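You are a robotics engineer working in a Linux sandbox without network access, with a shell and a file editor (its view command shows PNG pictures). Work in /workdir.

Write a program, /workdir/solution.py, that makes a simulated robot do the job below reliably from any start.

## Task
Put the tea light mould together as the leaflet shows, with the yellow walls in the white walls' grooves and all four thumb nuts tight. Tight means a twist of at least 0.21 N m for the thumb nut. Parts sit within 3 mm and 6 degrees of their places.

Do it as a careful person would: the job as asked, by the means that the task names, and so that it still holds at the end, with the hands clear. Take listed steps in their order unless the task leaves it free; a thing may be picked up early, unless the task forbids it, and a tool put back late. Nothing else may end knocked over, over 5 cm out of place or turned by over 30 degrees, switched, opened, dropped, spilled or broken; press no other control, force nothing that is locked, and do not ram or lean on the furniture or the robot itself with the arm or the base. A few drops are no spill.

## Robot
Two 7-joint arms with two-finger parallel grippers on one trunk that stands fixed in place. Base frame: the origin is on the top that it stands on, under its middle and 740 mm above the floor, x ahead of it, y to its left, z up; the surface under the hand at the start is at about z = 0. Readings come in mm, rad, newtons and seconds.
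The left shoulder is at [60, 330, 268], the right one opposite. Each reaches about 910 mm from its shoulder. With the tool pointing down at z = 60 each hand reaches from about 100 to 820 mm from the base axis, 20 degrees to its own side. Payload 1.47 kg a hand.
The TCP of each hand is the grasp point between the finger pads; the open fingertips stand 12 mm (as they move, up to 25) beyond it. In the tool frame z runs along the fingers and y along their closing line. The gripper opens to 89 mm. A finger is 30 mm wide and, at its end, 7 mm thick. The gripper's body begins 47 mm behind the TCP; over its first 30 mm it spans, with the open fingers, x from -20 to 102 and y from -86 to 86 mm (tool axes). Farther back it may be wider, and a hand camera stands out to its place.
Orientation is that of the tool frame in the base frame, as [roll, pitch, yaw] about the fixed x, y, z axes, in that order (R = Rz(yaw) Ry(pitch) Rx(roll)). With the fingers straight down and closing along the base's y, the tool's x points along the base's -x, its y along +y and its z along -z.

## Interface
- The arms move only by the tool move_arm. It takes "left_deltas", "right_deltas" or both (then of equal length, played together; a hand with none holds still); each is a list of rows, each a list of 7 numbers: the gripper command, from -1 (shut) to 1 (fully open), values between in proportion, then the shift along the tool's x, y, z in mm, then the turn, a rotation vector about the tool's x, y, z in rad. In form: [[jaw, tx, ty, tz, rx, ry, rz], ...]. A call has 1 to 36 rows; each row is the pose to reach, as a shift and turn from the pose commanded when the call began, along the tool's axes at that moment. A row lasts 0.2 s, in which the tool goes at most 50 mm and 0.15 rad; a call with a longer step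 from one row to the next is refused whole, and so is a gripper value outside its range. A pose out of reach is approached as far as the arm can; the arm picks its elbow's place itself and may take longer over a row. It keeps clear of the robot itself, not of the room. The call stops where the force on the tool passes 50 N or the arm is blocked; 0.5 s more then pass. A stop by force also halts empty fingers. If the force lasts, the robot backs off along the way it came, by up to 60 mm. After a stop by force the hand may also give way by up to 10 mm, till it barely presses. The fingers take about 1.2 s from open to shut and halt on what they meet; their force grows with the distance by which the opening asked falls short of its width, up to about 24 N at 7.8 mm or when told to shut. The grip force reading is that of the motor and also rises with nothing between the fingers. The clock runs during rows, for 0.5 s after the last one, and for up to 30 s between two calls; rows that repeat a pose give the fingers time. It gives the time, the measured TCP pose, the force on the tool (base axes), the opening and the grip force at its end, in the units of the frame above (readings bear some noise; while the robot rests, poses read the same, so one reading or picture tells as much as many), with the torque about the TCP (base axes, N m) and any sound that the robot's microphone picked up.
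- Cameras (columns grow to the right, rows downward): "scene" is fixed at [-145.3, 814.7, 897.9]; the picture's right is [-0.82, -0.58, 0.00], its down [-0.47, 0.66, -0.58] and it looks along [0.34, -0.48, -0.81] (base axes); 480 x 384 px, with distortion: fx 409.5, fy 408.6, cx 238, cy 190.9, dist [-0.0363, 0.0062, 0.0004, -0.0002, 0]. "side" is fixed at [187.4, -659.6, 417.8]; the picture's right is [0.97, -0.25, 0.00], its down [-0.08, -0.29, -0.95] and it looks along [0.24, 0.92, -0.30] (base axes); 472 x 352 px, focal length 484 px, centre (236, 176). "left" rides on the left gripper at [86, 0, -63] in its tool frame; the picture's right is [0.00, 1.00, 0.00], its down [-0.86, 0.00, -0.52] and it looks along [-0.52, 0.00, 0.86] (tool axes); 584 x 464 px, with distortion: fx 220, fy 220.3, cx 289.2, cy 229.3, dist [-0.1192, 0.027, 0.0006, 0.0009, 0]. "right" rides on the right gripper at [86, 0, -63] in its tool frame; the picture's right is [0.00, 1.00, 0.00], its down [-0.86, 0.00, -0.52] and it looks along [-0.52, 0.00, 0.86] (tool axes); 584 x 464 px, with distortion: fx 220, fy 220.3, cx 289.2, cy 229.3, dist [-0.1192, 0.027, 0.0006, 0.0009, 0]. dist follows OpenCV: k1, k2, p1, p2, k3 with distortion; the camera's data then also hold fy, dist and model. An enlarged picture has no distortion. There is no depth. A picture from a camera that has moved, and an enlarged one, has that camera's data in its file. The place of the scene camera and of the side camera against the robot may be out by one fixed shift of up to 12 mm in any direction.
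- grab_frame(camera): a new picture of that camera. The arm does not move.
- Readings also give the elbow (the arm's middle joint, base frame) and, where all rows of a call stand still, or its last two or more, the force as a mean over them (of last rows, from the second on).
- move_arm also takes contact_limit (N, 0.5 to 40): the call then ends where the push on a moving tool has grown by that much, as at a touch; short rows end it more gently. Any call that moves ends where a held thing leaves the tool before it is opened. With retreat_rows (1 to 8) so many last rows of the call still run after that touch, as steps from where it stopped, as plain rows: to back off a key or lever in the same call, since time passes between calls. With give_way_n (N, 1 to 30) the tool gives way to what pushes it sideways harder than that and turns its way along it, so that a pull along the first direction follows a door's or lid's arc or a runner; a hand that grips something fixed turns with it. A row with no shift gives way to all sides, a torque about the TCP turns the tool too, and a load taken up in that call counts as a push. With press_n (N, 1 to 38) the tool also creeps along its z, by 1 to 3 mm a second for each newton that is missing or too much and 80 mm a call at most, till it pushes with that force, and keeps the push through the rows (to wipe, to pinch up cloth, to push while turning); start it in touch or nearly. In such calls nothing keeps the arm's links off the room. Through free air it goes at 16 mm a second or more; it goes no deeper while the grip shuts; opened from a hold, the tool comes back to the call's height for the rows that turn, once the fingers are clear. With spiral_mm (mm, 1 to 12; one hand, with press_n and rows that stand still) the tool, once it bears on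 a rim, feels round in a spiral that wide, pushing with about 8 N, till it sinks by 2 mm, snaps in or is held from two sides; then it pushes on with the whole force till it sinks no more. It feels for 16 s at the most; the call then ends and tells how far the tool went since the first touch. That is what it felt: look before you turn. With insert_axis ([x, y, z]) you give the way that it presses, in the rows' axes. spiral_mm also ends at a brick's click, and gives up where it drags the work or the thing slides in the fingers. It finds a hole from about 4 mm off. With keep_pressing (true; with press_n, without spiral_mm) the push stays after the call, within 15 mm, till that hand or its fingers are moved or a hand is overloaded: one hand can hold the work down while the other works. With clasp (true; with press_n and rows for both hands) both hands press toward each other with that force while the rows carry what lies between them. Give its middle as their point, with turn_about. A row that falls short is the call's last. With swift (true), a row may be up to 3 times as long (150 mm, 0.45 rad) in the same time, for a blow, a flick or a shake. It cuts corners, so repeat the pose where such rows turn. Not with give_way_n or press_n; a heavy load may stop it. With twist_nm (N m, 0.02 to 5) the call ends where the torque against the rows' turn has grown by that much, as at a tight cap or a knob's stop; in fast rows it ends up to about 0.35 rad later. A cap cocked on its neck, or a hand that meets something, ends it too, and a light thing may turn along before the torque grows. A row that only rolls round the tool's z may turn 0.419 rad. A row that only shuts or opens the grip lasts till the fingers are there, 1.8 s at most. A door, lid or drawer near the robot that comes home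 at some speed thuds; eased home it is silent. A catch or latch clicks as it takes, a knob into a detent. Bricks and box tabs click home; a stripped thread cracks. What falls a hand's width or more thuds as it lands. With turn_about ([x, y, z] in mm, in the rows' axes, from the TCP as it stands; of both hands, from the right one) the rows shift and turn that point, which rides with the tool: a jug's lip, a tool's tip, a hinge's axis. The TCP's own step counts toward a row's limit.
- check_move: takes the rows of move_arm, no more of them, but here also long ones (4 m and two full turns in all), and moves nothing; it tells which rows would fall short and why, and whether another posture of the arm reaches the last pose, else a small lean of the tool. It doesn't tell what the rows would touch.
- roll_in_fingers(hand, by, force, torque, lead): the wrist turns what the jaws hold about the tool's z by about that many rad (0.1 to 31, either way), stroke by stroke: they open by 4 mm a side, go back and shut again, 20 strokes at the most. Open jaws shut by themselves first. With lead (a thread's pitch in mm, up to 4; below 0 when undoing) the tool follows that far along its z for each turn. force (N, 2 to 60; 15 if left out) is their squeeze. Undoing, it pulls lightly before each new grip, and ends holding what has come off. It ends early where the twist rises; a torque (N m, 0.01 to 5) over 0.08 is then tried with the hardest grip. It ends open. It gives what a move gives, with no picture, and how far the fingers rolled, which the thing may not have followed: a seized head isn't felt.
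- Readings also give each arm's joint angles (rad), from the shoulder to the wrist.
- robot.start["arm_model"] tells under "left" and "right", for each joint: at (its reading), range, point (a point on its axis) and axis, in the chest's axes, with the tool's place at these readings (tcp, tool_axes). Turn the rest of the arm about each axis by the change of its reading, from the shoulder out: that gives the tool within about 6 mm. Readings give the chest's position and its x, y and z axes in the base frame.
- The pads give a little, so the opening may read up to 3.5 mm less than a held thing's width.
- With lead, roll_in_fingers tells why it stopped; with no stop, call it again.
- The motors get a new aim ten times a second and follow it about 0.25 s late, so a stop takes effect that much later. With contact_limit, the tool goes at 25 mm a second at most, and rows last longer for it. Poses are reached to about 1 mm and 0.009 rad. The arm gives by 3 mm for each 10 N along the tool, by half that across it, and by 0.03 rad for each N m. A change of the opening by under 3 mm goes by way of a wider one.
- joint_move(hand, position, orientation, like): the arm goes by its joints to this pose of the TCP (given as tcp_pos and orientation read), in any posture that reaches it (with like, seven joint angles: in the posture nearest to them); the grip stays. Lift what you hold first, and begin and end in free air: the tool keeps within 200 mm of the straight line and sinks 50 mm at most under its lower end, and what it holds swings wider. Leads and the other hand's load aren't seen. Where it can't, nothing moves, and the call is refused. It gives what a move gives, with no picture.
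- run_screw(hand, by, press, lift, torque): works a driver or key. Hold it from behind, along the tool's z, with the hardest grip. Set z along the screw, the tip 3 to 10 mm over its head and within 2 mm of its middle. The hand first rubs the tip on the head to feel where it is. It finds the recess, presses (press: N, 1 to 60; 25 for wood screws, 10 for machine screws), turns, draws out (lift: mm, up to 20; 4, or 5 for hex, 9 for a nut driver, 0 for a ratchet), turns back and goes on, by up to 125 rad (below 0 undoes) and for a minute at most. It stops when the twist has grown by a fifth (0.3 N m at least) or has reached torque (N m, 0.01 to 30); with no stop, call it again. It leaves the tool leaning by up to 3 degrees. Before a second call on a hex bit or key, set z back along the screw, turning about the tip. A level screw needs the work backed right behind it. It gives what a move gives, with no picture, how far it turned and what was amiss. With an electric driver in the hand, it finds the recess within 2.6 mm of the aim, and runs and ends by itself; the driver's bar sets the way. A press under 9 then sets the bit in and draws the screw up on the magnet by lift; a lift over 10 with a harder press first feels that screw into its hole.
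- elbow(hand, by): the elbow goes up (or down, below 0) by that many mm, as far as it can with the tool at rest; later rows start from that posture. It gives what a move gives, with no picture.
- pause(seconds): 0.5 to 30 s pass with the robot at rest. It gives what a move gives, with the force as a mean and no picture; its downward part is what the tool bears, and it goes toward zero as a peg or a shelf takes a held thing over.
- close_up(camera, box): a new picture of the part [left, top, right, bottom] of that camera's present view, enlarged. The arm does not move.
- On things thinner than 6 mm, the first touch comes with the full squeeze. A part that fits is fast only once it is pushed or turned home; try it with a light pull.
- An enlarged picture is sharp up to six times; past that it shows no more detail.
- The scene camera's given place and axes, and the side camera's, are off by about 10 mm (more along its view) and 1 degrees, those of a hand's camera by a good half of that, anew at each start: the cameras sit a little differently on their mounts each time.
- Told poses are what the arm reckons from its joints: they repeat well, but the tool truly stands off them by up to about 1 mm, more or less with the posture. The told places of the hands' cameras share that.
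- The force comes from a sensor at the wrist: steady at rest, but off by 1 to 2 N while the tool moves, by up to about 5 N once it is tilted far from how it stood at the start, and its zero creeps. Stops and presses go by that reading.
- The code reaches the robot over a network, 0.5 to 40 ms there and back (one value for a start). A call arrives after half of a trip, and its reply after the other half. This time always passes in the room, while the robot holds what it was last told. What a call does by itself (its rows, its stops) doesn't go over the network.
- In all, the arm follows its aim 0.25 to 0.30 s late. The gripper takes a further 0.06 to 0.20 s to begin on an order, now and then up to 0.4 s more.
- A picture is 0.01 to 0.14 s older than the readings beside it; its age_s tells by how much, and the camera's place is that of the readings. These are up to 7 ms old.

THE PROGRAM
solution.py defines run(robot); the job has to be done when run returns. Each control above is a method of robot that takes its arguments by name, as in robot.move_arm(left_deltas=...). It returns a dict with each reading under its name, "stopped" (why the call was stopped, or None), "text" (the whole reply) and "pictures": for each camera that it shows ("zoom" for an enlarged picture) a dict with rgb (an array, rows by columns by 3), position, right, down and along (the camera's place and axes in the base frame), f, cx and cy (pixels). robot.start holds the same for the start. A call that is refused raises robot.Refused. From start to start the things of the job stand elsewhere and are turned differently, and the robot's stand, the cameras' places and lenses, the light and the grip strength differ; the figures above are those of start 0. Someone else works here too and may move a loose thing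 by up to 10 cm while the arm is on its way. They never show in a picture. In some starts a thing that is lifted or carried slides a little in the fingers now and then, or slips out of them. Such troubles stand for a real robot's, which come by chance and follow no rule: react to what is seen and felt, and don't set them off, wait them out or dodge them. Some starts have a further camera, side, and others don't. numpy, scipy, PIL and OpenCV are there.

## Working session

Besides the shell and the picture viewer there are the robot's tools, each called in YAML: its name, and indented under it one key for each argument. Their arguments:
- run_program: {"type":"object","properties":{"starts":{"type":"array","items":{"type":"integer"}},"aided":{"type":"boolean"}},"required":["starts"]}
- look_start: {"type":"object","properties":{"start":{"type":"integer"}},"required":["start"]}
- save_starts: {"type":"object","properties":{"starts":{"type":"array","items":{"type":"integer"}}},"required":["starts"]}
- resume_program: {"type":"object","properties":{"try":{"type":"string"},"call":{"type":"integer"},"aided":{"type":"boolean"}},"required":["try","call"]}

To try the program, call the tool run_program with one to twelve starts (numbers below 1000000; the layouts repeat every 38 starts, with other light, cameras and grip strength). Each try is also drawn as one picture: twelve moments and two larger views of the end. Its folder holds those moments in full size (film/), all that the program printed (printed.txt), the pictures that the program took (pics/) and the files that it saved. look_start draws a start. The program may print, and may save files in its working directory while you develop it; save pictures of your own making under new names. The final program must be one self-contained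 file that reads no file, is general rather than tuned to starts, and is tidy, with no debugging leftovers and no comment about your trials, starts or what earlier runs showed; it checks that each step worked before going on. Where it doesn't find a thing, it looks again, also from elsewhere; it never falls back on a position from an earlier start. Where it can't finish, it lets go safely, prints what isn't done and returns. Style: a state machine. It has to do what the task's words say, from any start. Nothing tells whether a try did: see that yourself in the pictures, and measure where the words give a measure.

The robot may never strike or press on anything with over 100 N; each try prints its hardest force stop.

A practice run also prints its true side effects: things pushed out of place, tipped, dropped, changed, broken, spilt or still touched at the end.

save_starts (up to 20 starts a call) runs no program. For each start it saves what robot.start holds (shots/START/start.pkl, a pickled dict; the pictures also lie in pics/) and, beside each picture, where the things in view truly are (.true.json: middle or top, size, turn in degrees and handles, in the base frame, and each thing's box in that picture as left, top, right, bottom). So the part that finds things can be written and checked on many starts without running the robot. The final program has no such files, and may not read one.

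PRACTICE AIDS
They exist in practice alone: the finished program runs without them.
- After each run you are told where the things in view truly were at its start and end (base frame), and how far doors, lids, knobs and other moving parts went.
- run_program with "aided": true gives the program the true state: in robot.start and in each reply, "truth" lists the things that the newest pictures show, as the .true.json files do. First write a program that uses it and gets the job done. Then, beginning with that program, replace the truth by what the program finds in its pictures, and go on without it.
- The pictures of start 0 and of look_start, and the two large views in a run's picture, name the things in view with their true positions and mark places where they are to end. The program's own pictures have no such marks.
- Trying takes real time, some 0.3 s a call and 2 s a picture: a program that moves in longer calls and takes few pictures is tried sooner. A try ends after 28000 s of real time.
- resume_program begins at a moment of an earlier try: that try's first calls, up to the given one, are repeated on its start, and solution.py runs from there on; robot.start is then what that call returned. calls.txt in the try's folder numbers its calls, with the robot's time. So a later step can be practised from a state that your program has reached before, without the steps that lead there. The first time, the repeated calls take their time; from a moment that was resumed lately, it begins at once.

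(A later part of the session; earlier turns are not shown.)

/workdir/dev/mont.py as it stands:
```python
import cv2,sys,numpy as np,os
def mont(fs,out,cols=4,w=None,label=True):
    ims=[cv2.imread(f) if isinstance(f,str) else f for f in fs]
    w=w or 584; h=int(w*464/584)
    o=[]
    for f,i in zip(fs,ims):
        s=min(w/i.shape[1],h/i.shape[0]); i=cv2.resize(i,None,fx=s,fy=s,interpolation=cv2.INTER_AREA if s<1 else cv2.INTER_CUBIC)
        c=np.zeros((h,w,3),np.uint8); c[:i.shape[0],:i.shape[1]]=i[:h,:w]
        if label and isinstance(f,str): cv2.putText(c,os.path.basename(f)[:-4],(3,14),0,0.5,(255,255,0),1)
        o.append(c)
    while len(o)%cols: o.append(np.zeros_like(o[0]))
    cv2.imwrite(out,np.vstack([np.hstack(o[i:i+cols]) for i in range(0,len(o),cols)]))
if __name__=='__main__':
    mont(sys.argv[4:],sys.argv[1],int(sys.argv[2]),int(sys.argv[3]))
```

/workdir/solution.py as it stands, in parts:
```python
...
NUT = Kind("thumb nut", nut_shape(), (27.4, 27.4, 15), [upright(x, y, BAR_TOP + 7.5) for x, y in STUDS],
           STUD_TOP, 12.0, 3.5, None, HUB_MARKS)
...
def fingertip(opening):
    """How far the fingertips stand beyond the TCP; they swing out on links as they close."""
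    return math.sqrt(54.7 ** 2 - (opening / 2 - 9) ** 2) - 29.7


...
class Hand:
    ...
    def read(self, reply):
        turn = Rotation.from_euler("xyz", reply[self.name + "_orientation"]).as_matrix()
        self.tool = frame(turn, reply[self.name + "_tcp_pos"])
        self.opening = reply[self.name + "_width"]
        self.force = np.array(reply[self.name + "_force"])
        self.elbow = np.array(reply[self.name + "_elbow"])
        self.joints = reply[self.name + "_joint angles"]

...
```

View /workdir/runs/040_start218/film.png

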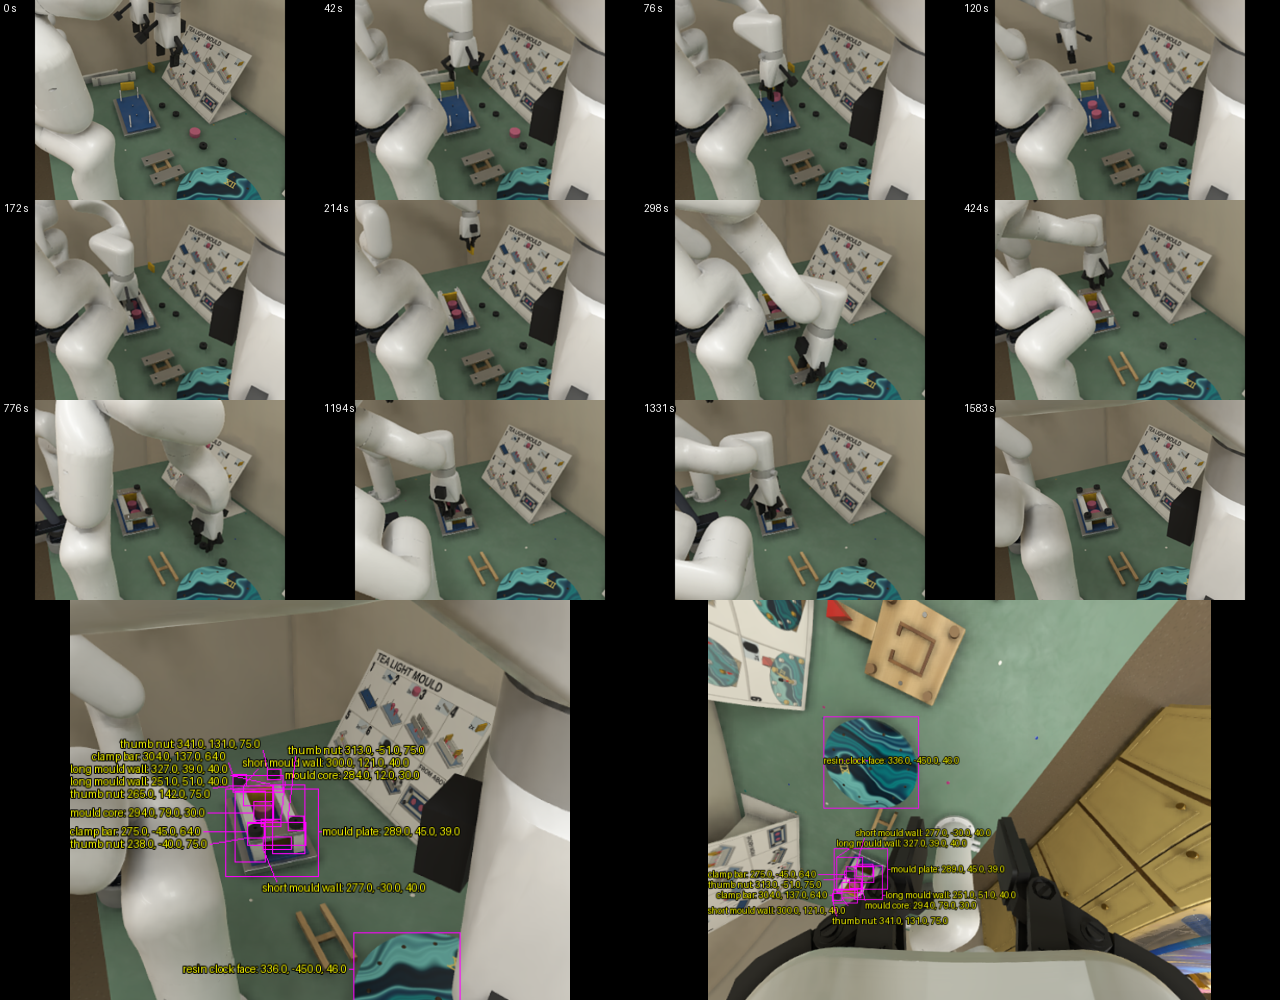

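```bash
cd /workdir; P=runs/040_start218/pics; python3 dev/mont.py tmp/s218.png 4 460 $P/391_right.png $P/398_zoom.png $P/402_zoom.png $P/427_left.png $P/431_left.png $P/435_left.png $P/439_left.png $P/451_right.png $P/454_right.png $P/462_zoom.png $P/467_right.png $P/485_zoom.png; sed -n 2340,2406p solution.py
```

```text
        """Slides the part along before the shut fingers, and has it looked for where it should have got to."""
        hand, part = self.plan.hand, self.plan.part
        start, way = hand.aim, self.plan.place.tool[:3, 3] - self.plan.pick.tool[:3, 3]
        stopped = hand.line(shift(*way) @ start, step=5, contact_limit=SHOVE_LIMIT)
        part.pose = shift(*hand.aim[:3, 3] - start[:3, 3]) @ part.pose
        self.move(hand.line(shift(*-4 * unit(way)) @ hand.aim) or stopped)
        self.withdraw(hand)
        self.world.tumbled.add(part.kind)
        self.lose(part, part.pose)
        return self.choose

    def grasp(self):
        plan, world = self.plan, self.world
        hand, part, kind = plan.hand, plan.part, plan.part.kind
        fit = world.fit_part([hand.picture()], kind, part.pose, 3, part)
        if fit is None or gap(fit.pose, part.pose) > 4 or angle_between(fit.pose, part.pose) > 0.3:
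            raise Setback(f"the {kind.name} is no longer between the fingers")
        hand.grip(0)
        if not plan.width - 5 < hand.opening < plan.width + 2.5:
            raise Setback(f"the fingers closed to {hand.opening:.0f} mm on the {kind.name}")
        self.holding, hand.among_things = True, False
        plan.in_hand = plan.in_hand.copy()
        plan.in_hand[[0, 2], 3] = (inverse(hand.tool) @ fit.pose)[[0, 2], 3]
        clear, lifted = plan.lifting(hand.aim)
        if world.lies_on_mould(part):
            self.move(hand.line(raised(hand.aim, 25), step=4, contact_limit=LIFT_LIMIT))
        elif gap(clear, hand.aim) > 1:
            self.move(hand.line(clear, step=10))
        self.move(hand.line(lifted, step=20))
        return self.carry

    def carry(self):
        plan = self.plan
        goal = self.goal_tool()
        if plan.part.kind is LONG_WALL and plan.place.seat is not None:
            goal[:3, 3] += 0.8 * (self.world.plate[:3, 3] - (goal @ plan.in_hand)[:3, 3]) * (1, 1, 0)
        self.travel(plan.hand, plan.arrival(goal), plan.load)
        self.mind_arm(plan.hand, goal)
        if plan.hand.aim[2, 3] > plan.over(goal)[2, 3] + 10:
            self.move(plan.hand.line(plan.over(goal), step=20))
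        return self.set_down if plan.place.seat is None else self.align

    def set_down(self):
        """Lowers the part onto the table."""
        plan, hand = self.plan, self.plan.hand
        if plan.attempts <= 2 * SEATING_ATTEMPTS:
            self.look_at_load()
        lowest = gripper(round(plan.width)).bottom(self.goal_tool())
        self.move(hand.line(self.goal_tool(14), step=20))
        self.touch_down(hand.line(self.goal_tool(max(-2.5, 0.3 - lowest)), step=2, hold=1, contact_limit=3))
        return self.release

    def align(self):
        """Brings the held part to just over the studs, pin or grooves."""
        plan, hand = self.plan, self.plan.hand
        height = self.entry_height() + 7
        self.look_at_load(6)
        self.move(hand.line(plan.over(self.goal_tool())))
        self.move(hand.line(self.goal_tool(height), step=15))
        self.look_at_load(2)
        if self.world.clearance([(gripper(round(plan.width)), self.goal_tool())], [plan.part]) < -0.5:
            plan.attempts += SEATING_ATTEMPTS
            raise Setback(f"the {plan.part.kind.name} has slid too far in the fingers")
        self.move(hand.line(self.goal_tool(height - 3)))
        return self.insert

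    def insert(self):
```

View /workdir/tmp/s218.png

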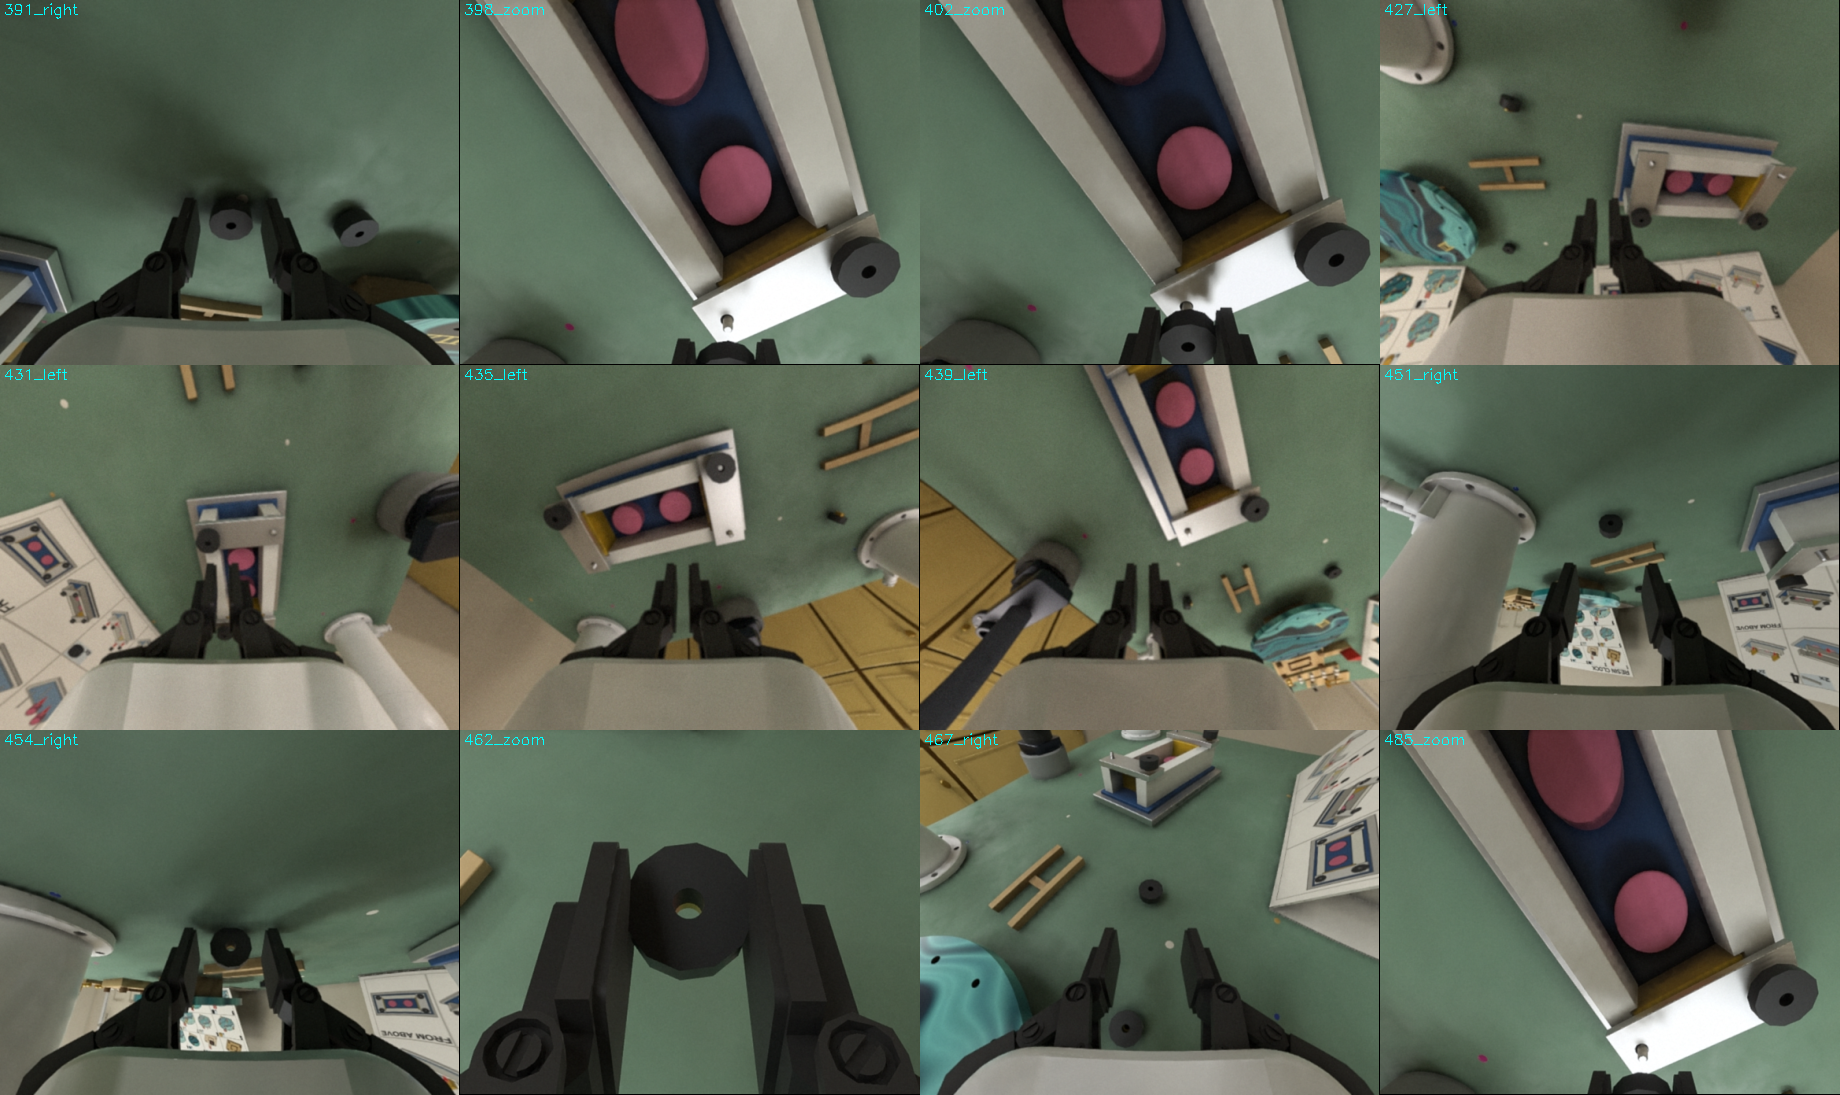

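```bash
cd /workdir; cat > tmp/nutstat.py <<'EOF'
import glob,re
for d in sorted(glob.glob('runs/039_*')+glob.glob('runs/040_*')):
    L=[l.split() for l in open(d+'/calls.txt') if l.strip() and l.split()[0].isdigit()]
    L=[(int(l[0]),float(l[1]),l[3]) for l in L]
    out=[];i=1
    while i<len(L):
        if L[i][2]=='roll_in_fingers':
            pre=L[i-1][1]-L[i-2][1]; rolls=[]
            while i<len(L) and (L[i][2]=='roll_in_fingers' or (i+1<len(L) and L[i+1][2]=='roll_in_fingers')):
                if L[i][2]=='roll_in_fingers': rolls.append(round(L[i][1]-L[i-1][1]))
                i+=1
            out.append(f'{pre:4.1f}:{rolls}')
        i+=1
    print(d[-3:],'  '.join(out))
EOF
python3 tmp/nutstat.py; grep -n "THREAD_LENGTH\|THREAD_PITCH\|MAX_ROLLS\|STUD_TOP\|def entry_height\|def height_over_seat" solution.py; sed -n '/def entry_height/,/^$/p;/def height_over_seat/,/^$/p;/def touch_down/,/^$/p;/def goal_tool/,/^$/p' solution.py; grep -n "^NUT" -A3 solution.py
```

```text
200  1.3:[65, 64, 16]   1.3:[63, 64, 17, 12]   6.4:[61, 66, 49, 13]   1.3:[64, 64, 14]
201  7.0:[67, 66, 15]   1.3:[64, 65, 13]   1.4:[65, 66, 15, 12]   1.4:[64, 66, 15]
202  1.3:[66, 74, 13]   1.3:[64, 73, 13]   1.4:[64, 64, 15]   1.4:[63, 64, 15, 13]
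203  1.3:[63, 73, 13]   1.3:[62, 63, 16, 13]   1.3:[63, 63, 16]   1.3:[63, 64, 13]
204  1.3:[66, 74, 12]   8.0:[66, 64, 17, 12]   4.1:[65, 74, 13]   1.4:[63, 65, 15, 12]
205  1.3:[66, 66, 15, 12]   1.4:[64, 64, 15]   5.6:[64, 64, 15, 12]  16.8:[72, 80, 15]
206  1.3:[65, 66, 14]   1.4:[64, 64, 12]   1.4:[64, 64, 14]   1.3:[64, 64, 14]
207  1.4:[64, 65, 13]   1.4:[64, 65, 16, 14]   6.1:[65, 66, 15, 12]   1.4:[65, 74, 14]
208  5.1:[65, 65, 15, 12]   6.8:[65, 64, 16]   6.7:[65, 64, 26, 12]  16.8:[64, 73, 13]
209  2.8:[66, 65, 14]   1.3:[63, 64, 15, 13]   8.3:[63, 66, 39, 13]   1.4:[64, 64, 15, 12]
210  1.4:[64, 66, 15]   1.4:[64, 66, 16]   6.1:[65, 65, 17, 13]   1.4:[64, 65, 15, 12]
211  1.3:[65, 66, 16, 14]   6.6:[66, 74, 14]   5.1:[65, 66, 16]   6.1:[66, 67, 15]
212  1.4:[63, 64, 14]   1.4:[63, 64, 12]   1.3:[66, 73, 15]   1.3:[64, 72, 12]
213  1.4:[65, 75, 13]   5.0:[66, 65, 16, 12]   5.9:[66, 66, 15, 12]   7.6:[66, 65, 16, 12]
214  1.4:[64, 76, 12]   1.3:[63, 64, 17, 12]   1.3:[64, 74, 12]   1.4:[64, 74, 13]
215  2.7:[64, 64, 13]   1.4:[63, 64, 16, 12]   5.8:[64, 65, 27, 12]   1.3:[64, 72, 12]
216  1.3:[65, 64, 16, 12]   1.4:[65, 64, 15, 13]   1.3:[66, 74, 13]  16.8:[64, 66, 17, 15]
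217  1.4:[64, 66, 15, 12]   1.3:[64, 64, 15]   1.3:[66, 74, 36, 12]   7.1:[64, 66, 15]
218  6.2:[67, 78, 17, 15]  16.8:[64, 64, 12]  16.8:[61, 64, 66, 58]   1.4:[61, 69, 17, 13]   1.3:[62, 64, 26, 13]
219  1.4:[65, 75, 12]   6.2:[64, 65, 15]   1.4:[66, 75, 12]   1.3:[65, 75, 13]
220  5.5:[65, 65, 16, 13]   6.0:[65, 65, 16, 14]   1.4:[65, 64, 15, 14]   1.3:[68, 70, 44, 12]
221  1.4:[64, 64, 17, 12]   6.7:[65, 65, 16, 15]   1.3:[65, 64, 15, 12]   1.3:[68, 74, 15]
222  7.4:[60, 65, 28, 12]   1.3:[66, 65, 12]   5.7:[66, 74, 13]   1.3:[65, 66, 15, 12]
223  6.8:[65, 66, 16, 12]   5.3:[64, 64, 13]   6.5:[65, 65, 15]   1.3:[66, 74, 15]
280:PLATE_TOP, MAT_TOP, PIN_TOP, STUD_TOP = 14.0, 20.0, 27.0, 77.0
286:THREAD_PITCH, THREAD_LENGTH = 1.0, 6.0      # how far a nut goes in one turn, and in all
293:        shape.prism(polygon(2.85, 20, stud), MAT_TOP, STUD_TOP - 0.7, METAL, 5.0, smooth=True)
397:                 STUD_TOP, 9.0, 21.0, (0,), GROOVE_MARKS)
403:           STUD_TOP, 7.0, 1.5, (0, math.pi))
405:           STUD_TOP, 12.0, 3.5, None, HUB_MARKS)
1227:                    part.seat, part.on_plate = seat, raised(place, np.clip(off[2, 3] - 1, 0, THREAD_LENGTH) * on_stud)
1251:                    fits += self.standing_fits(views, kind, square_round(self.plate, 190), (WALL_TOP, STUD_TOP))
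2019:MAX_SETBACKS, MAX_STALLS, MAX_CHOICES, MAX_ROLLS = 30, 4, 100, 7
2186:    def entry_height(self):
2190:    def height_over_seat(self):
2424:        plan.part.seat, plan.part.on_plate = plan.place.seat, raised(plan.target, THREAD_LENGTH * (kind is NUT))
2433:        for regrips in range(MAX_ROLLS):
2434:            rolled, stopped = hand.screw(31, TIGHT_TWIST, THREAD_PITCH)
2435:            left = max(nut.on_plate[2, 3] - seat[2, 3] - rolled * THREAD_PITCH / (2 * math.pi), 0.0)
2452:        for _ in range(MAX_ROLLS):
2454:            if hand.screw(-31, 2 * TIGHT_TWIST, -THREAD_PITCH)[1]:
    def goal_tool(self, height=0.0):
        """The tool pose that has the held part at that height over its target."""
        return self.world.plate @ raised(self.plan.target, height) @ inverse(self.plan.in_hand)

    def entry_height(self):
        kind = self.plan.part.kind
        return kind.entry - (self.plan.target[2, 3] - kind.height / 2)

    def height_over_seat(self):
        plan = self.plan
        return (inverse(self.world.plate) @ plan.hand.tool @ plan.in_hand)[2, 3] - plan.target[2, 3]

    def touch_down(self, stopped):
        """Passes a stop by contact, but not the loss of the part."""
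        if stopped and self.plan.hand.opening < self.plan.width - 6:
            self.move(stopped)

404:NUT = Kind("thumb nut", nut_shape(), (27.4, 27.4, 15), [upright(x, y, BAR_TOP + 7.5) for x, y in STUDS],
405-           STUD_TOP, 12.0, 3.5, None, HUB_MARKS)
406-LEAFLET_ORDER = (CORE, LONG_WALL, SHORT_WALL, BAR, NUT)
407-
```

```bash
cd /workdir; sed -n '/^class Hand/,/# --- pictures ---/p' solution.py; grep -n "TIPS_OVER_BAR\|^FINGERS_DOWN\|^STROKE\|^def fingertip" solution.py; sed -n '/def tightening_plans/,/^$/p' solution.py; cat dev/build.py
```

```text
class Hand:
    def __init__(self, robot, name):
        self.robot, self.name = robot, name
        model, picture = robot.start["arm_model"][name], robot.start["pictures"][name]
        self.model, self.chest = model, shift(*robot.start["chest position"])
        self.shoulder = apply(self.chest, model["point"][0])
        self.side = math.copysign(1, self.shoulder[1])
        self.roll_sign = -math.copysign(1, np.dot(model["axis"][6], np.array(model["tool_axes"])[:, 2]))
        self.read(robot.start)
        self.aim = self.tool
        self.came_by = []       # the ends of the last way travelled, the later first
        self.among_things, self.may_change_posture = False, True
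        self.jaw = 2 * self.opening / FULL_OPENING - 1
        self.lens = Lens(picture)
        self.told_mount = inverse(self.tool) @ camera_pose(picture)
        self.mount, self.calibrated = self.told_mount, False
        self.table_colour = View(picture, self).table_colour()

    def read(self, reply):
        turn = Rotation.from_euler("xyz", reply[self.name + "_orientation"]).as_matrix()
        self.tool = frame(turn, reply[self.name + "_tcp_pos"])
        self.opening = reply[self.name + "_width"]
        self.force = np.array(reply[self.name + "_force"])
        self.elbow = np.array(reply[self.name + "_elbow"])
        self.joints = reply[self.name + "_joint angles"]

    def set_opening(self, opening):
        """Sets the opening that the next rows ask for."""
        self.jaw = float(np.clip(2 * opening / FULL_OPENING - 1, -1, 1))

    # --- reach ---

    def bearing(self, tool):
        return math.atan2(tool[1, 3] - self.shoulder[1], tool[0, 3] - self.shoulder[0])

    def roll(self, tool):
        """The tool's yaw against the arm's bearing: about the angle of the last joint."""
        return wrap(heading(tool) - self.bearing(tool))

    def present_roll(self):
        joint = self.roll_sign * self.joints[6]
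        return joint + wrap(self.roll(self.aim) - joint)

    @property
    def wrist_backward(self):
        return self.joints[5] < 0 and self.may_change_posture

    def stretch(self, tool):
        """How far the wrist is from the shoulder at a tool pose."""
        wrist = tool[:3, 3] - WRIST_BACK * tool[:3, 2] - self.shoulder
        along = wrist @ tool[:3, 2]
        return math.hypot(math.sqrt(max(wrist @ wrist - along ** 2, 0.0)) - WRIST_OFFSET, along)

    def stretch_strain(self, tool):
        """0 where the wrist is easy to place, more near the arm's limits, infinite beyond them."""
        stretch = self.stretch(tool)
        points, lack = apply(tool, [(0, 0, -210), (0, 0, -60), (0, 0, 0), self.mount[:3, 3]]), 0.0
        for side, height, wanted in ((1, *OWN_BASE), (-1, *OTHER_BASE)):
            away = points - (self.shoulder[0], side * self.shoulder[1], height)
            away[:, 2] = np.maximum(away[:, 2], 0)
            lack = max(lack, *(wanted - np.linalg.norm(away, axis=1)))
        if lack > 52 or not 100 < stretch < 643 or abs(self.bearing(tool)) > 2.6:
            return math.inf
        return max(0, stretch - 560) / 12 + max(lack / 3.5, (160 - stretch) / 8)

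    def strain(self, tool):
        roll = abs(self.roll(tool))
        return self.stretch_strain(tool) + (max(0, roll - 2.5) * 6 if roll < 3.0 else math.inf)

    def highest_elbow(self, wrist):
        span = np.linalg.norm(wrist - self.shoulder)
        way = (wrist - self.shoulder) / span
        along = min(max((span ** 2 + UPPER_ARM ** 2 - FOREARM ** 2) / (2 * span), -UPPER_ARM), UPPER_ARM)
        return self.shoulder + along * way + math.sqrt(UPPER_ARM ** 2 - along ** 2) * square_to(way, UP)

    def links(self, tool):
        """Where the forearm and the wrist are expected at a tool pose, with the elbow up."""
        axis = tool[:3, 2]
        wrist = bend = tool[:3, 3] - WRIST_BACK * axis
        for _ in range(2):
            elbow = self.highest_elbow(wrist)
            back = unit(elbow - wrist + ELBOW_OFFSET * square_to(unit(elbow - wrist), elbow - self.shoulder))
            wrist = bend + WRIST_OFFSET * square_to(axis, back)
        balls = link_balls(elbow, wrist, square_to(axis, cross(axis, back)))
        side = unit(cross(UP, bend - self.shoulder))
        if abs(axis @ side) < 0.45 and cross(back, axis) @ side > -0.3:     # the wrist may bend backward here
            balls = np.vstack([balls, link_balls(elbow, bend - WRIST_OFFSET * square_to(axis, UP), side)])
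        return balls

    def present_joints(self):
        """A point on each joint's axis, and the axis."""
        pose, points, axes = self.chest, [], []
        for point, axis, change in zip(self.model["point"], self.model["axis"],
                                       np.subtract(self.joints, self.model["at"])):
            points.append(apply(pose, point))
            axes.append(pose[:3, :3] @ axis)
            pose = pose @ shift(*point) @ turned(np.array(axis), change) @ inverse(shift(*point))
        return points, axes

    def present_links(self):
        points, axes = self.present_joints()
        return link_balls(points[3], points[4], axes[5])

    def sweep(self, start, start_roll, goal, lift=0.0, round_shoulder=False):
        """Poses from start to goal that turn the tool the way round that the last joint allows."""
        ends = [start, goal]
        leans = [upright(0, 0, 0, -heading(t)) @ frame(t[:3, :3]) for t in ends]
        radii = [np.linalg.norm(t[:2, 3] - self.shoulder[:2]) for t in ends]

        def pose_at(part):
            mix = np.array([1 - part, part])
            place = shift(*mix @ [t[:3, 3] for t in ends])
            if round_shoulder:
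                bearing = mix @ [self.bearing(t) for t in ends]
                place[:2, 3] = self.shoulder[:2] + mix @ radii * np.array([math.cos(bearing), math.sin(bearing)])
            place[2, 3] += lift * min(1.0, 4 * part, 4 * (1 - part))
            yaw = self.bearing(place) + mix @ (start_roll, self.roll(goal))
            return place @ upright(0, 0, 0, yaw) @ between(*leans, part)

        parts = np.linspace(0, 1, 41)
        fine = [pose_at(part) for part in parts]
        steps = [inverse(a) @ b for a, b in zip(fine, fine[1:])]
        rows = np.r_[0, np.cumsum([max(np.linalg.norm(s[:3, 3]) / ROW_SHIFT, np.linalg.norm(turn_of(s)) / ROW_TURN,
                                       1e-6) for s in steps])]
        return [pose_at(np.interp(part * rows[-1], rows, parts)) for part in eased(math.ceil(rows[-1]))]

    def rows(self, poses, start=None):
        rows, back, turn = [], inverse(self.aim if start is None else start), np.zeros(3)
        for pose in poses:
            step = back @ pose
            options = [turn_of(step) + k * 2 * math.pi * unit(turn_of(step)) for k in (0, -1, 1)]
            turn = min(options, key=lambda option: np.linalg.norm(option - turn))
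            rows.append([self.jaw, *map(float, step[:3, 3]), *map(float, turn)])
        return rows

    def can_follow(self, poses):
        try:
            reply = self.robot.check_move(**{self.name + "_deltas": self.rows(poses)})
        except self.robot.Refused:
            return False
        return "fall short" not in reply["text"]

    # --- motion ---

    def follow(self, poses, **options):
        """Goes through the poses; returns why the robot stopped, or None."""
        for first in range(0, len(poses), MAX_ROWS):
            leg = poses[first:first + MAX_ROWS]
            reply = self.robot.move_arm(**{self.name + "_deltas": self.rows(leg)}, **options)
            self.update(reply, leg[-1])
            if reply["stopped"]:
                return reply["stopped"]
        return None

    def update(self, reply, asked=None):
        """Keeps `aim`, the pose that the robot was last commanded, in step with the readings."""
        self.read(reply)
        unloaded = self.tool
        if np.linalg.norm(self.force) > 5:
            unloaded = self.tool @ shift(*-(self.force @ self.tool[:3, :3]) * (0.15, 0.15, 0.3))
        miss = None if asked is None or reply["stopped"] else inverse(asked) @ unloaded
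        if miss is not None and np.linalg.norm(miss[:3, 3]) < 2.5 and np.linalg.norm(turn_of(miss)) < 0.02:
            self.aim = between(asked, unloaded, 0.25)
        else:
            self.aim = unloaded

    def line(self, goal, step=ROW_SHIFT, hold=0, **options):
        way = inverse(self.aim) @ goal
        count = math.ceil(max(np.linalg.norm(way[:3, 3]) / step, np.linalg.norm(turn_of(way)) / ROW_TURN, 1e-6))
        return self.follow([between(self.aim, goal, part) for part in eased(count)] + [goal] * hold, **options)

    def raise_elbow(self, tolerance):
        lack = self.highest_elbow(self.present_joints()[0][4])[2] - self.elbow[2]
        if lack > tolerance:
            self.update(self.robot.elbow(hand=self.name, by=float(lack)), self.aim)

    def swing_elbow_aside(self):
        """Lowers the elbow from its highest place, which it can only do on the side where the arm folds tightest."""
        if self.joints[2] > -0.25:
            self.raise_elbow(0)
            self.update(self.robot.elbow(hand=self.name, by=-75.0), self.aim)

    def take_usual_posture(self):
        """Keeps the tool's pose, but with the joints near the middle of their ranges; a refusal is final."""
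        self.may_change_posture = False
        orientation = Rotation.from_matrix(self.aim[:3, :3]).as_euler("xyz")
        reply = self.robot.joint_move(hand=self.name, position=self.aim[:3, 3].tolist(),
                                      orientation=orientation.tolist(), like=USUAL_POSTURE)
        self.update(reply, self.aim)
        self.may_change_posture = self.joints[5] > 0
        return reply["stopped"]

    def grip(self, opening):
        self.set_opening(opening)
        self.follow([self.aim])

    def press(self, force, **options):
        """Pushes straight down with that force; returns why the robot stopped, or None."""
        reply = self.robot.move_arm(**{self.name + "_deltas": self.rows([self.aim] * 4)}, press_n=force,
                                    insert_axis=(-UP @ self.aim[:3, :3]).tolist(), **options)
        self.update(reply)
        return reply["stopped"]

    def screw(self, by, torque, lead):
        """Rolls what is between the fingers; returns the angle, and the reason if something stopped it."""
        reply = self.robot.roll_in_fingers(hand=self.name, by=by, torque=torque, lead=lead)
        self.update(reply)
        self.set_opening(self.opening)
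        return reply["fingers rolled"], reply["stopped"]

    def turn_to(self, attitude, rise=0.0):
        """Turns the tool on the spot, the way round that the last joint allows."""
        goal = frame(attitude[:3, :3], self.aim[:3, 3] + rise * UP)
        return self.follow(self.sweep(self.aim, self.present_roll(), goal) + [goal])

    def pause(self, seconds=0.5):
        self.update(self.robot.pause(seconds=seconds), self.aim)

    # --- pictures ---
421:def fingertip(opening):
1296:FINGERS_DOWN = frame(np.diag([1.0, -1.0, -1.0]))
1304:STROKE, LEAST_ROLL = 2.62, -2.77    # how far the wrist rolls at a time to turn a nut, and where it stops
2017:TIPS_OVER_BAR = 5.5         # while a nut is tightened; tips that rub on the bar would feign a twist
2443:            height = self.world.plate[2, 3] + BAR_TOP + left + TIPS_OVER_BAR + fingertip(NUT.width)
    def tightening_plans(self, nut):
        hold = seating_holds(NUT)[0]
        return [Plan(hand, nut, hold, pick, pick, self.world.plate)
                for hand in self.hands for pick in self.picks(hand, nut, hold, NUT.turns)]

import glob,sys
def source(dev=True):
    s=''.join(open(f).read() for f in sorted(glob.glob('/workdir/src/*.py')))
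    return s
if __name__=='__main__':
    s=source()
    for extra in sys.argv[1:]: s+='\n\n'+open(extra).read()
    open('/workdir/solution.py','w').write(s)
    compile(s,'solution.py','exec'); print(len(s.splitlines()),'lines')
```

```bash
cd /workdir; sed -n '/^class Job/,/# --- states/p' solution.py | head -190; f=$(ls shots/*/pics/*.true.json shots/*/*.true.json 2>/dev/null | head -1); head -c 700 $f
```

```text
class Job:
    def __init__(self, robot):
        self.robot = robot
        self.hands = [Hand(robot, name) for name in ("left", "right")]
        self.world = World(self.hands)
        self.planner = Planner(self.world, self.hands)
        self.plan = None
        self.holding = False
        self.spots = []         # places that need a closer look
        self.tour = []          # places to try while a part is missing
        self.setbacks = self.stalls = self.choices = 0

    def run(self):
        state = self.survey
        while state is not None:
            try:
                state = state()
            except Exception as setback:        # whatever it is, the hand may be holding something
                print(f"Setback in {state.__name__}: {setback}")
                self.setbacks += 1
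                state = self.recover if self.setbacks < MAX_SETBACKS else self.finish

    # --- moving about ---

    @staticmethod
    def move(stopped):
        if stopped:
            raise Setback(f"the arm was {stopped}")

    def try_travel(self, hand, goal, load=None):
        for poses in self.planner.ways(hand, hand.aim, hand.present_roll(), goal, hand.opening, load):
            if hand.can_follow(thinned(poses, 24)):
                hand.came_by = [goal, hand.aim]
                self.move(hand.follow(poses + [goal]))
                return np.linalg.norm(hand.tool[:3, 3] - goal[:3, 3]) < 6 and angle_between(hand.tool, goal) < 0.06
        return False

    def travel(self, hand, goal, load=None):
        """Goes to the goal through free air: directly, from above, by the hand's easiest place, or back as it came."""
        middle, above = tool_pose(340, 0.75 * hand.shoulder[1], 300, 0.0), raised(goal, 130)
        for detour in ([], [above], [middle], [middle, above], hand.came_by + [middle]):
            legs = zip(detour, detour[1:] + [goal])
            if (all(any(self.planner.ways(hand, a, hand.roll(a), b, hand.opening, load)) for a, b in legs)
                    and all(self.try_travel(hand, stop, load) for stop in detour + [goal])):
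                return
        raise Setback("no clear way")

    def mind_arm(self, hand, goal):
        """Sets the elbow so that the tool can shift on to the goal, with the forearm and the wrist clear."""
        if hand.stretch(goal) < FOLDED:
            hand.swing_elbow_aside()
        else:
            hand.raise_elbow(70 - 55 * slant(goal))
        if not hand.can_follow([goal]):
            raise Setback("the arm cannot get there")
        links = hand.present_links() + goal[:3, 3] - hand.tool[:3, 3]
        if self.world.arm_clearance(links, [self.plan.part, TRUNK]) < 0:
            raise Setback("there is no room for the arm")

    def park(self, hand):
        goal = tool_pose(190, hand.side * 620, SURVEY_HEIGHT, hand.side * 1.1)
        if gap(hand.aim, goal) > 20:
            self.travel(hand, goal)

    def make_way_for(self, hand):
        for other in self.hands:
            if other is not hand:
                self.park(other)

    def withdraw(self, hand):
        """Draws the fingers back from among things, or else lifts the hand a little."""
        goal = raised(hand.aim, np.clip(200 - hand.aim[2, 3], 0, 50))
        if hand.among_things:
            goal = hand.aim @ shift(z=-HOVER)
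        self.move(hand.line(goal, step=16, hold=1))
        if hand.among_things and np.linalg.norm(hand.tool[:3, 3] - goal[:3, 3]) > HOVER / 2:
            hand.raise_elbow(0)
            raise Setback("the hand did not get clear")
        hand.among_things = False

    def straighten(self, hand):
        """Brings an arm back into its usual posture if slanting work has left its wrist bent over backward."""
        if hand.wrist_backward:
            self.make_way_for(hand)
            self.travel(hand, tool_pose(300, 0.75 * hand.shoulder[1], SURVEY_HEIGHT, 0.0))
        if hand.wrist_backward:
            self.move(hand.take_usual_posture())

    def best(self, plans, tries=40):
        """The cheapest plan that the arm can go through; plans like one that it cannot are put off."""
        for _ in range(tries):
            if not plans:
                break
            plan = min(plans, key=lambda p: p.cost)
            self.make_way_for(plan.hand)
            fault = self.planner.rehearse(plan)
            if fault is None:
                return plan
            plans = [other for other in plans if other is not plan and other.pick is not fault]
            for other in plans:
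                other.cost += 3 * (other.place is fault) + (other.pick is plan.pick) + (other.hand is plan.hand)
        return None

    # --- looking ---

    def look_round(self, hand, spot, take_picture, rolls=(-2.1, -0.7, 0.7, 2.1), heights=(175, 300)):
        """Pictures of a spot from several sides."""
        views = []
        for roll in rolls[::1 if hand.present_roll() < 0 else -1]:
            if any(self.try_travel(hand, tool) for tool in self.planner.viewpoints(hand, spot, roll, heights)):
                hand.pause()
                views.append(take_picture())
        return views

    def calibrate(self, hand, far_views=()):
        """Finds how the hand's camera really sits, from pictures of the plate taken from afar and all round."""
        world = self.world
        take_picture = functools.partial(hand.close_up, PLATE, world.plate, 35)
        far_views = far_views or self.look_round(hand, world.plate, take_picture, [0.0], [SURVEY_HEIGHT])
        views = self.look_round(hand, world.plate, take_picture)
        if len(views) < 2:
            raise Setback("the plate is out of this camera's sight")
        if not world.calibrate(hand, views + far_views):
            raise Setback("the plate was not seen well enough to check the camera")

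    def lose(self, part, spot):
        """Has a part looked for, first at that spot."""
        if part.seat is None:
            self.world.forget(part)
        part.doubted = True
        self.spots.insert(0, shift(*spot[:2, 3]))
        self.tour = self.world.tour(spot)

    def look_at_load(self, reach=None):
        """Measures the held part and, with a reach, the plate in the same picture."""
        plan, world = self.plan, self.world
        hand, part = plan.hand, plan.part
        hand.pause()
        part.pose = hand.tool @ plan.in_hand
        view = hand.close_up(PLATE, world.plate, 15) if reach else hand.close_up(part.kind.shape, part.pose, 25)
        things, level = world.things(part, PLATE), turned(UP, heading(view.tool))
        near, fit = (fit_pose([view], part.kind.shape, part.pose, SAGGED, far, things, level) for far in (1.5, 9))
        fit = fit if fit.score > 1.12 * near.score else near
        if fit.support < (0.95 if plan.attempts else 0.8):
            askew = fit_pose([view], part.kind.shape, part.pose, ASKEW, 14, things, view.tool)
            askew = fit_pose([view], part.kind.shape, askew.pose, np.divide(ASKEW, 3), 3, things, view.tool)
            fit = askew if askew.score > 1.12 * fit.score else fit
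        if fit.support < 0.5:
            plan.attempts += SEATING_ATTEMPTS
            raise Setback(f"the {part.kind.name} is not seen as it should be in the fingers")
        part.pose, plan.in_hand = fit.pose, inverse(view.tool) @ fit.pose
        if reach and world.track_plate([view], world.plate, reach) is False:
            raise Setback("the plate is not where it was")

    # --- the held part against its target ---

    def goal_tool(self, height=0.0):
        """The tool pose that has the held part at that height over its target."""
        return self.world.plate @ raised(self.plan.target, height) @ inverse(self.plan.in_hand)

    def entry_height(self):
        kind = self.plan.part.kind
        return kind.entry - (self.plan.target[2, 3] - kind.height / 2)

    def height_over_seat(self):
        plan = self.plan
        return (inverse(self.world.plate) @ plan.hand.tool @ plan.in_hand)[2, 3] - plan.target[2, 3]

    def touch_down(self, stopped):
        """Passes a stop by contact, but not the loss of the part."""
        if stopped and self.plan.hand.opening < self.plan.width - 6:
            self.move(stopped)

    # --- states: finding ---
{"time_s": 0.0, "things": [{"name": "mould plate", "centre": [316.0, 296.0, 39.0], "size": [250.0, 140.0, 77.0], "yaw": 85.0, "tilt": 0, "foot_top_z": [0.0, 77.0], "box": [78, 73, 236, 176]}, {"name": "mould core", "centre": [572.0, 6.0, 10.0], "size": [40.0, 40.0, 19.0], "yaw": -128.0, "tilt": 0, "foot_top_z": [0.0, 19.0], "box": [77, 233, 96, 250]}, {"name": "long mould wall", "centre": [464.0, 624.0, 20.0], "size": [220.0, 20.0, 40.0], "yaw": 5.0, "tilt": 0, "foot_top_z": [0.0, 40.0], "box": [330, 147, 349, 255]}, {"name": "short mould wall", "centre": [337.0, 494.0, 20.0], "size": [12.0, 65.0, 40.0], "yaw": -4.0,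 "tilt": 0, "foot_top_z": [0.0, 40.0], "box": [251, 133, 290, 146]}, {"name"
```

```bash
cd /workdir; python3 - <<'EOF'
import solution as S
print(S.BAR_TOP, S.fingertip(S.NUT.width), S.USUAL_POSTURE, S.FULL_OPENING)
z=S.BAR_TOP+S.TIPS_OVER_BAR+S.fingertip(S.NUT.width)
open('tmp/twistprobe.py','w').write(f'''
import math, numpy as np
from scipy.spatial.transform import Rotation
NUTS=[(265,142),(313,-51),(238,-40),(341,131)]
Z={z:.2f}
def run(robot):
    for x,y in NUTS:
        yaw=math.atan2(y+330,x-60)
        R=Rotation.from_euler('z',yaw).as_matrix()@np.diag([1.,-1,-1])
        r=robot.joint_move(hand='right',position=[x,y,Z+120],orientation=Rotation.from_matrix(R).as_euler('xyz').tolist(),like={list(S.USUAL_POSTURE)})
        j=2*44/89-1
        r=robot.move_arm(right_deltas=[[j,0,0,0,0,0,0]])
        p=np.array(r['right_tcp_pos']); Rm=Rotation.from_euler('xyz',r['right_orientation']).as_matrix()
        d=Rm.T@(np.array([x,y,Z])-p)
        r=robot.move_arm(right_deltas=[[j,*map(float,d*k/8),0,0,0] for k in range(1,9)]+[[j,*map(float,d),0,0,0]])
        t0=r['right_torque'][2]
        r=robot.move_arm(right_deltas=[[-1,0,0,0,0,0,0]])
        out=[]; turned=0
        for k in range(60):
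            r=robot.move_arm(right_deltas=[[-1,0,0,0,0,0,0.008]]*2); turned+=0.008
            tq=abs(r['right_torque'][2]-t0); out.append(round(tq,2))
            if tq>0.225: break
        print((x,y),'width',r['right_width'],'wrist turned %.1f deg'%math.degrees(turned),'twist',out)
        robot.move_arm(right_deltas=[[j,0,0,0,0,0,0]])
        robot.move_arm(right_deltas=[[j,0,0,-15*k,0,0,0] for k in range(1,9)])
    robot.grab_frame(camera='right')
''')
EOF
cp tmp/twistprobe.py solution.py; python3 -m py_compile solution.py && echo ok
```

```text
68.0 24.797706373754853 [0.0, 0.0, 0.0, 1.9, 0.0, 1.5, 0.0] 89.0
ok
```

resume_program:
  try: "040_start218"
  call: 491

```text
start 218: the program ran to its end; ended at 1713 s after 120 calls; force stops 0; side effects: none; picture: runs/041_start218/film.png
truly, at the start (base frame, mm): mould plate middle [293.0, 44.0, 39.0], turned -97.0 degrees; mould core middle [139.0, -34.0, 10.0], turned -16.0 degrees; long mould wall middle [226.0, 406.0, 20.0], turned -1.0 degrees; short mould wall middle [335.0, 248.0, 20.0], turned 74.0 degrees; clamp bar middle [270.0, -222.0, 16.0], turned -93.0 degrees; mould core middle [450.0, -169.0, 10.0], turned 15.0 degrees; long mould wall middle [300.0, 348.0, 20.0], turned 173.0 degrees; short mould wall middle [523.0, 381.0, 20.0], turned 1.0 degrees; clamp bar middle [267.0, -296.0, 16.0], turned -93.0 degrees; thumb nut middle [453.0, -328.0, 8.0], turned 91.0 degrees; thumb nut middle [443.0, -37.0, 8.0], turned -138.0 degrees; thumb nut middle [439.0, -238.0, 8.0], turned 160.0 degrees; thumb nut middle [420.0, 43.0, 8.0], turned -151.0 degrees; mould leaflet middle [630.0, 65.0, 133.0], turned -90.0 degrees; clamp bar rest middle [269.0, -259.0, 6.0], turned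 -93.0 degrees
truly, at the end (base frame, mm): mould plate middle [289.0, 45.0, 39.0], turned -99.0 degrees; mould core middle [294.0, 79.0, 30.0], turned -10.0 degrees; long mould wall middle [251.0, 51.0, 40.0], turned -99.0 degrees; short mould wall middle [300.0, 121.0, 40.0], turned 81.0 degrees; clamp bar middle [275.0, -45.0, 64.0], turned -99.0 degrees; mould core middle [284.0, 12.0, 30.0], turned 6.0 degrees; long mould wall middle [327.0, 39.0, 40.0], turned 81.0 degrees; short mould wall middle [277.0, -30.0, 40.0], turned -99.0 degrees; clamp bar middle [304.0, 137.0, 64.0], turned -99.0 degrees; thumb nut middle [265.0, 142.0, 75.0], turned 115.0 degrees; thumb nut middle [313.0, -51.0, 75.0], turned -177.0 degrees; thumb nut middle [238.0, -40.0, 75.0], turned 53.0 degrees; thumb nut middle [341.0, 131.0, 75.0], turned 173.0 degrees; mould leaflet middle [630.0, 65.0, 133.0], turned -90.0 degrees; clamp bar rest middle [269.0, -259.0, 6.0], turned -93.0 degrees
(265, 142) width 26.1 wrist turned 19.3 deg twist [0.06, 0.06, 0.07, 0.09, 0.13, 0.12, 0.04, 0.1, 0.01, 0.05, 0.09, 0.08, 0.07, 0.03, 0.05, 0.05, 0.04, 0.03, 0.02, 0.14, 0.02, 0.12, 0.01, 0.09, 0.12, 0.09, 0.09, 0.07, 0.13, 0.12, 0.13, 0.1, 0.16, 0.08, 0.14, 0.08, 0.05, 0.03, 0.16, 0.13, 0.19, 0.24]
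(313, -51) width 26.1 wrist turned 22.9 deg twist [0.18, 0.02, 0.04, 0.13, 0.1, 0.13, 0.15, 0.15, 0.13, 0.03, 0.01, 0.06, 0.0, 0.04, 0.05, 0.0, 0.04, 0.01, 0.04, 0.03, 0.07, 0.0, 0.1, 0.12, 0.09, 0.02, 0.13, 0.0, 0.11, 0.04, 0.08, 0.02, 0.16, 0.08, 0.06, 0.09, 0.08, 0.14, 0.02, 0.07, 0.07, 0.09, 0.04, 0.05, 0.16, 0.17, 0.17, 0.2, 0.07, 0.23]
(238, -40) width 28.1 wrist turned 0.9 deg twist [0.11, 0.25]
(341, 131) width 26.1 wrist turned 0.5 deg twist [0.24]
```

```bash
cd /workdir; python3 - <<'EOF'
s=open('tmp/twistprobe.py').read()
i=s.index("        t0=r['right_torque']"); j=s.index("        robot.move_arm(right_deltas=[[j,0,0,0,0,0,0]])\n        robot.move_arm(right_deltas=[[j,0,0,-15")
s=s[:i]+'''        r=robot.roll_in_fingers(hand='right',by=2.0,torque=0.22,lead=1.0)
        print((x,y),'rolled',r['fingers rolled'],'| stopped:',r['stopped'])
'''+s[j:]
open('tmp/twistprobe2.py','w').write(s)
EOF
cp tmp/twistprobe2.py solution.py; cat solution.py
```

```text
import math, numpy as np
from scipy.spatial.transform import Rotation
NUTS=[(265,142),(313,-51),(238,-40),(341,131)]
Z=98.30
def run(robot):
    for x,y in NUTS:
        yaw=math.atan2(y+330,x-60)
        R=Rotation.from_euler('z',yaw).as_matrix()@np.diag([1.,-1,-1])
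        r=robot.joint_move(hand='right',position=[x,y,Z+120],orientation=Rotation.from_matrix(R).as_euler('xyz').tolist(),like=[0.0, 0.0, 0.0, 1.9, 0.0, 1.5, 0.0])
        j=2*44/89-1
        r=robot.move_arm(right_deltas=[[j,0,0,0,0,0,0]])
        p=np.array(r['right_tcp_pos']); Rm=Rotation.from_euler('xyz',r['right_orientation']).as_matrix()
        d=Rm.T@(np.array([x,y,Z])-p)
        r=robot.move_arm(right_deltas=[[j,*map(float,d*k/8),0,0,0] for k in range(1,9)]+[[j,*map(float,d),0,0,0]])
        r=robot.roll_in_fingers(hand='right',by=2.0,torque=0.22,lead=1.0)
        print((x,y),'rolled',r['fingers rolled'],'| stopped:',r['stopped'])
        robot.move_arm(right_deltas=[[j,0,0,0,0,0,0]])
        robot.move_arm(right_deltas=[[j,0,0,-15*k,0,0,0] for k in range(1,9)])
    robot.grab_frame(camera='right')
```

resume_program:
  try: "040_start218"
  call: 491

```text
start 218: the program ran to its end; ended at 1669 s after 25 calls; force stops 0; side effects: none; picture: runs/042_start218/film.png
truly, at the start (base frame, mm): mould plate middle [293.0, 44.0, 39.0], turned -97.0 degrees; mould core middle [139.0, -34.0, 10.0], turned -16.0 degrees; long mould wall middle [226.0, 406.0, 20.0], turned -1.0 degrees; short mould wall middle [335.0, 248.0, 20.0], turned 74.0 degrees; clamp bar middle [270.0, -222.0, 16.0], turned -93.0 degrees; mould core middle [450.0, -169.0, 10.0], turned 15.0 degrees; long mould wall middle [300.0, 348.0, 20.0], turned 173.0 degrees; short mould wall middle [523.0, 381.0, 20.0], turned 1.0 degrees; clamp bar middle [267.0, -296.0, 16.0], turned -93.0 degrees; thumb nut middle [453.0, -328.0, 8.0], turned 91.0 degrees; thumb nut middle [443.0, -37.0, 8.0], turned -138.0 degrees; thumb nut middle [439.0, -238.0, 8.0], turned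 160.0 degrees; thumb nut middle [420.0, 43.0, 8.0], turned -151.0 degrees; mould leaflet middle [630.0, 65.0, 133.0], turned -90.0 degrees; clamp bar rest middle [269.0, -259.0, 6.0], turned -93.0 degrees
truly, at the end (base frame, mm): mould plate middle [289.0, 45.0, 39.0], turned -99.0 degrees; mould core middle [294.0, 79.0, 30.0], turned -10.0 degrees; long mould wall middle [251.0, 51.0, 40.0], turned -99.0 degrees; short mould wall middle [300.0, 121.0, 40.0], turned 81.0 degrees; clamp bar middle [275.0, -45.0, 64.0], turned -99.0 degrees; mould core middle [284.0, 12.0, 30.0], turned 6.0 degrees; long mould wall middle [327.0, 39.0, 40.0], turned 81.0 degrees; short mould wall middle [277.0, -30.0, 40.0], turned -99.0 degrees; clamp bar middle [304.0, 137.0, 64.0], turned -99.0 degrees; thumb nut middle [266.0, 142.0, 75.0], turned 114.0 degrees; thumb nut middle [313.0, -51.0, 75.0], turned -174.0 degrees; thumb nut middle [238.0, -40.0, 75.0], turned 53.0 degrees; thumb nut middle [341.0, 131.0, 75.0], turned 168.0 degrees; mould leaflet middle [630.0, 65.0, 133.0], turned -90.0 degrees; clamp bar rest middle [269.0, -259.0, 6.0], turned -93.0 degrees
(265, 142) rolled 0.262 | stopped: the twist at the wrist rose to the torque asked for
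(313, -51) rolled 0.262 | stopped: the twist at the wrist rose to the torque asked for
(238, -40) rolled 0.017 | stopped: the twist at the wrist rose to the torque asked for
(341, 131) rolled 0.017 | stopped: the twist at the wrist rose to the torque asked for
```

```bash
cd /workdir; cp tmp/solution_039.py solution.py; cmp solution.py runs/040_start223/solution.py && echo restored
```

```text
restored
```

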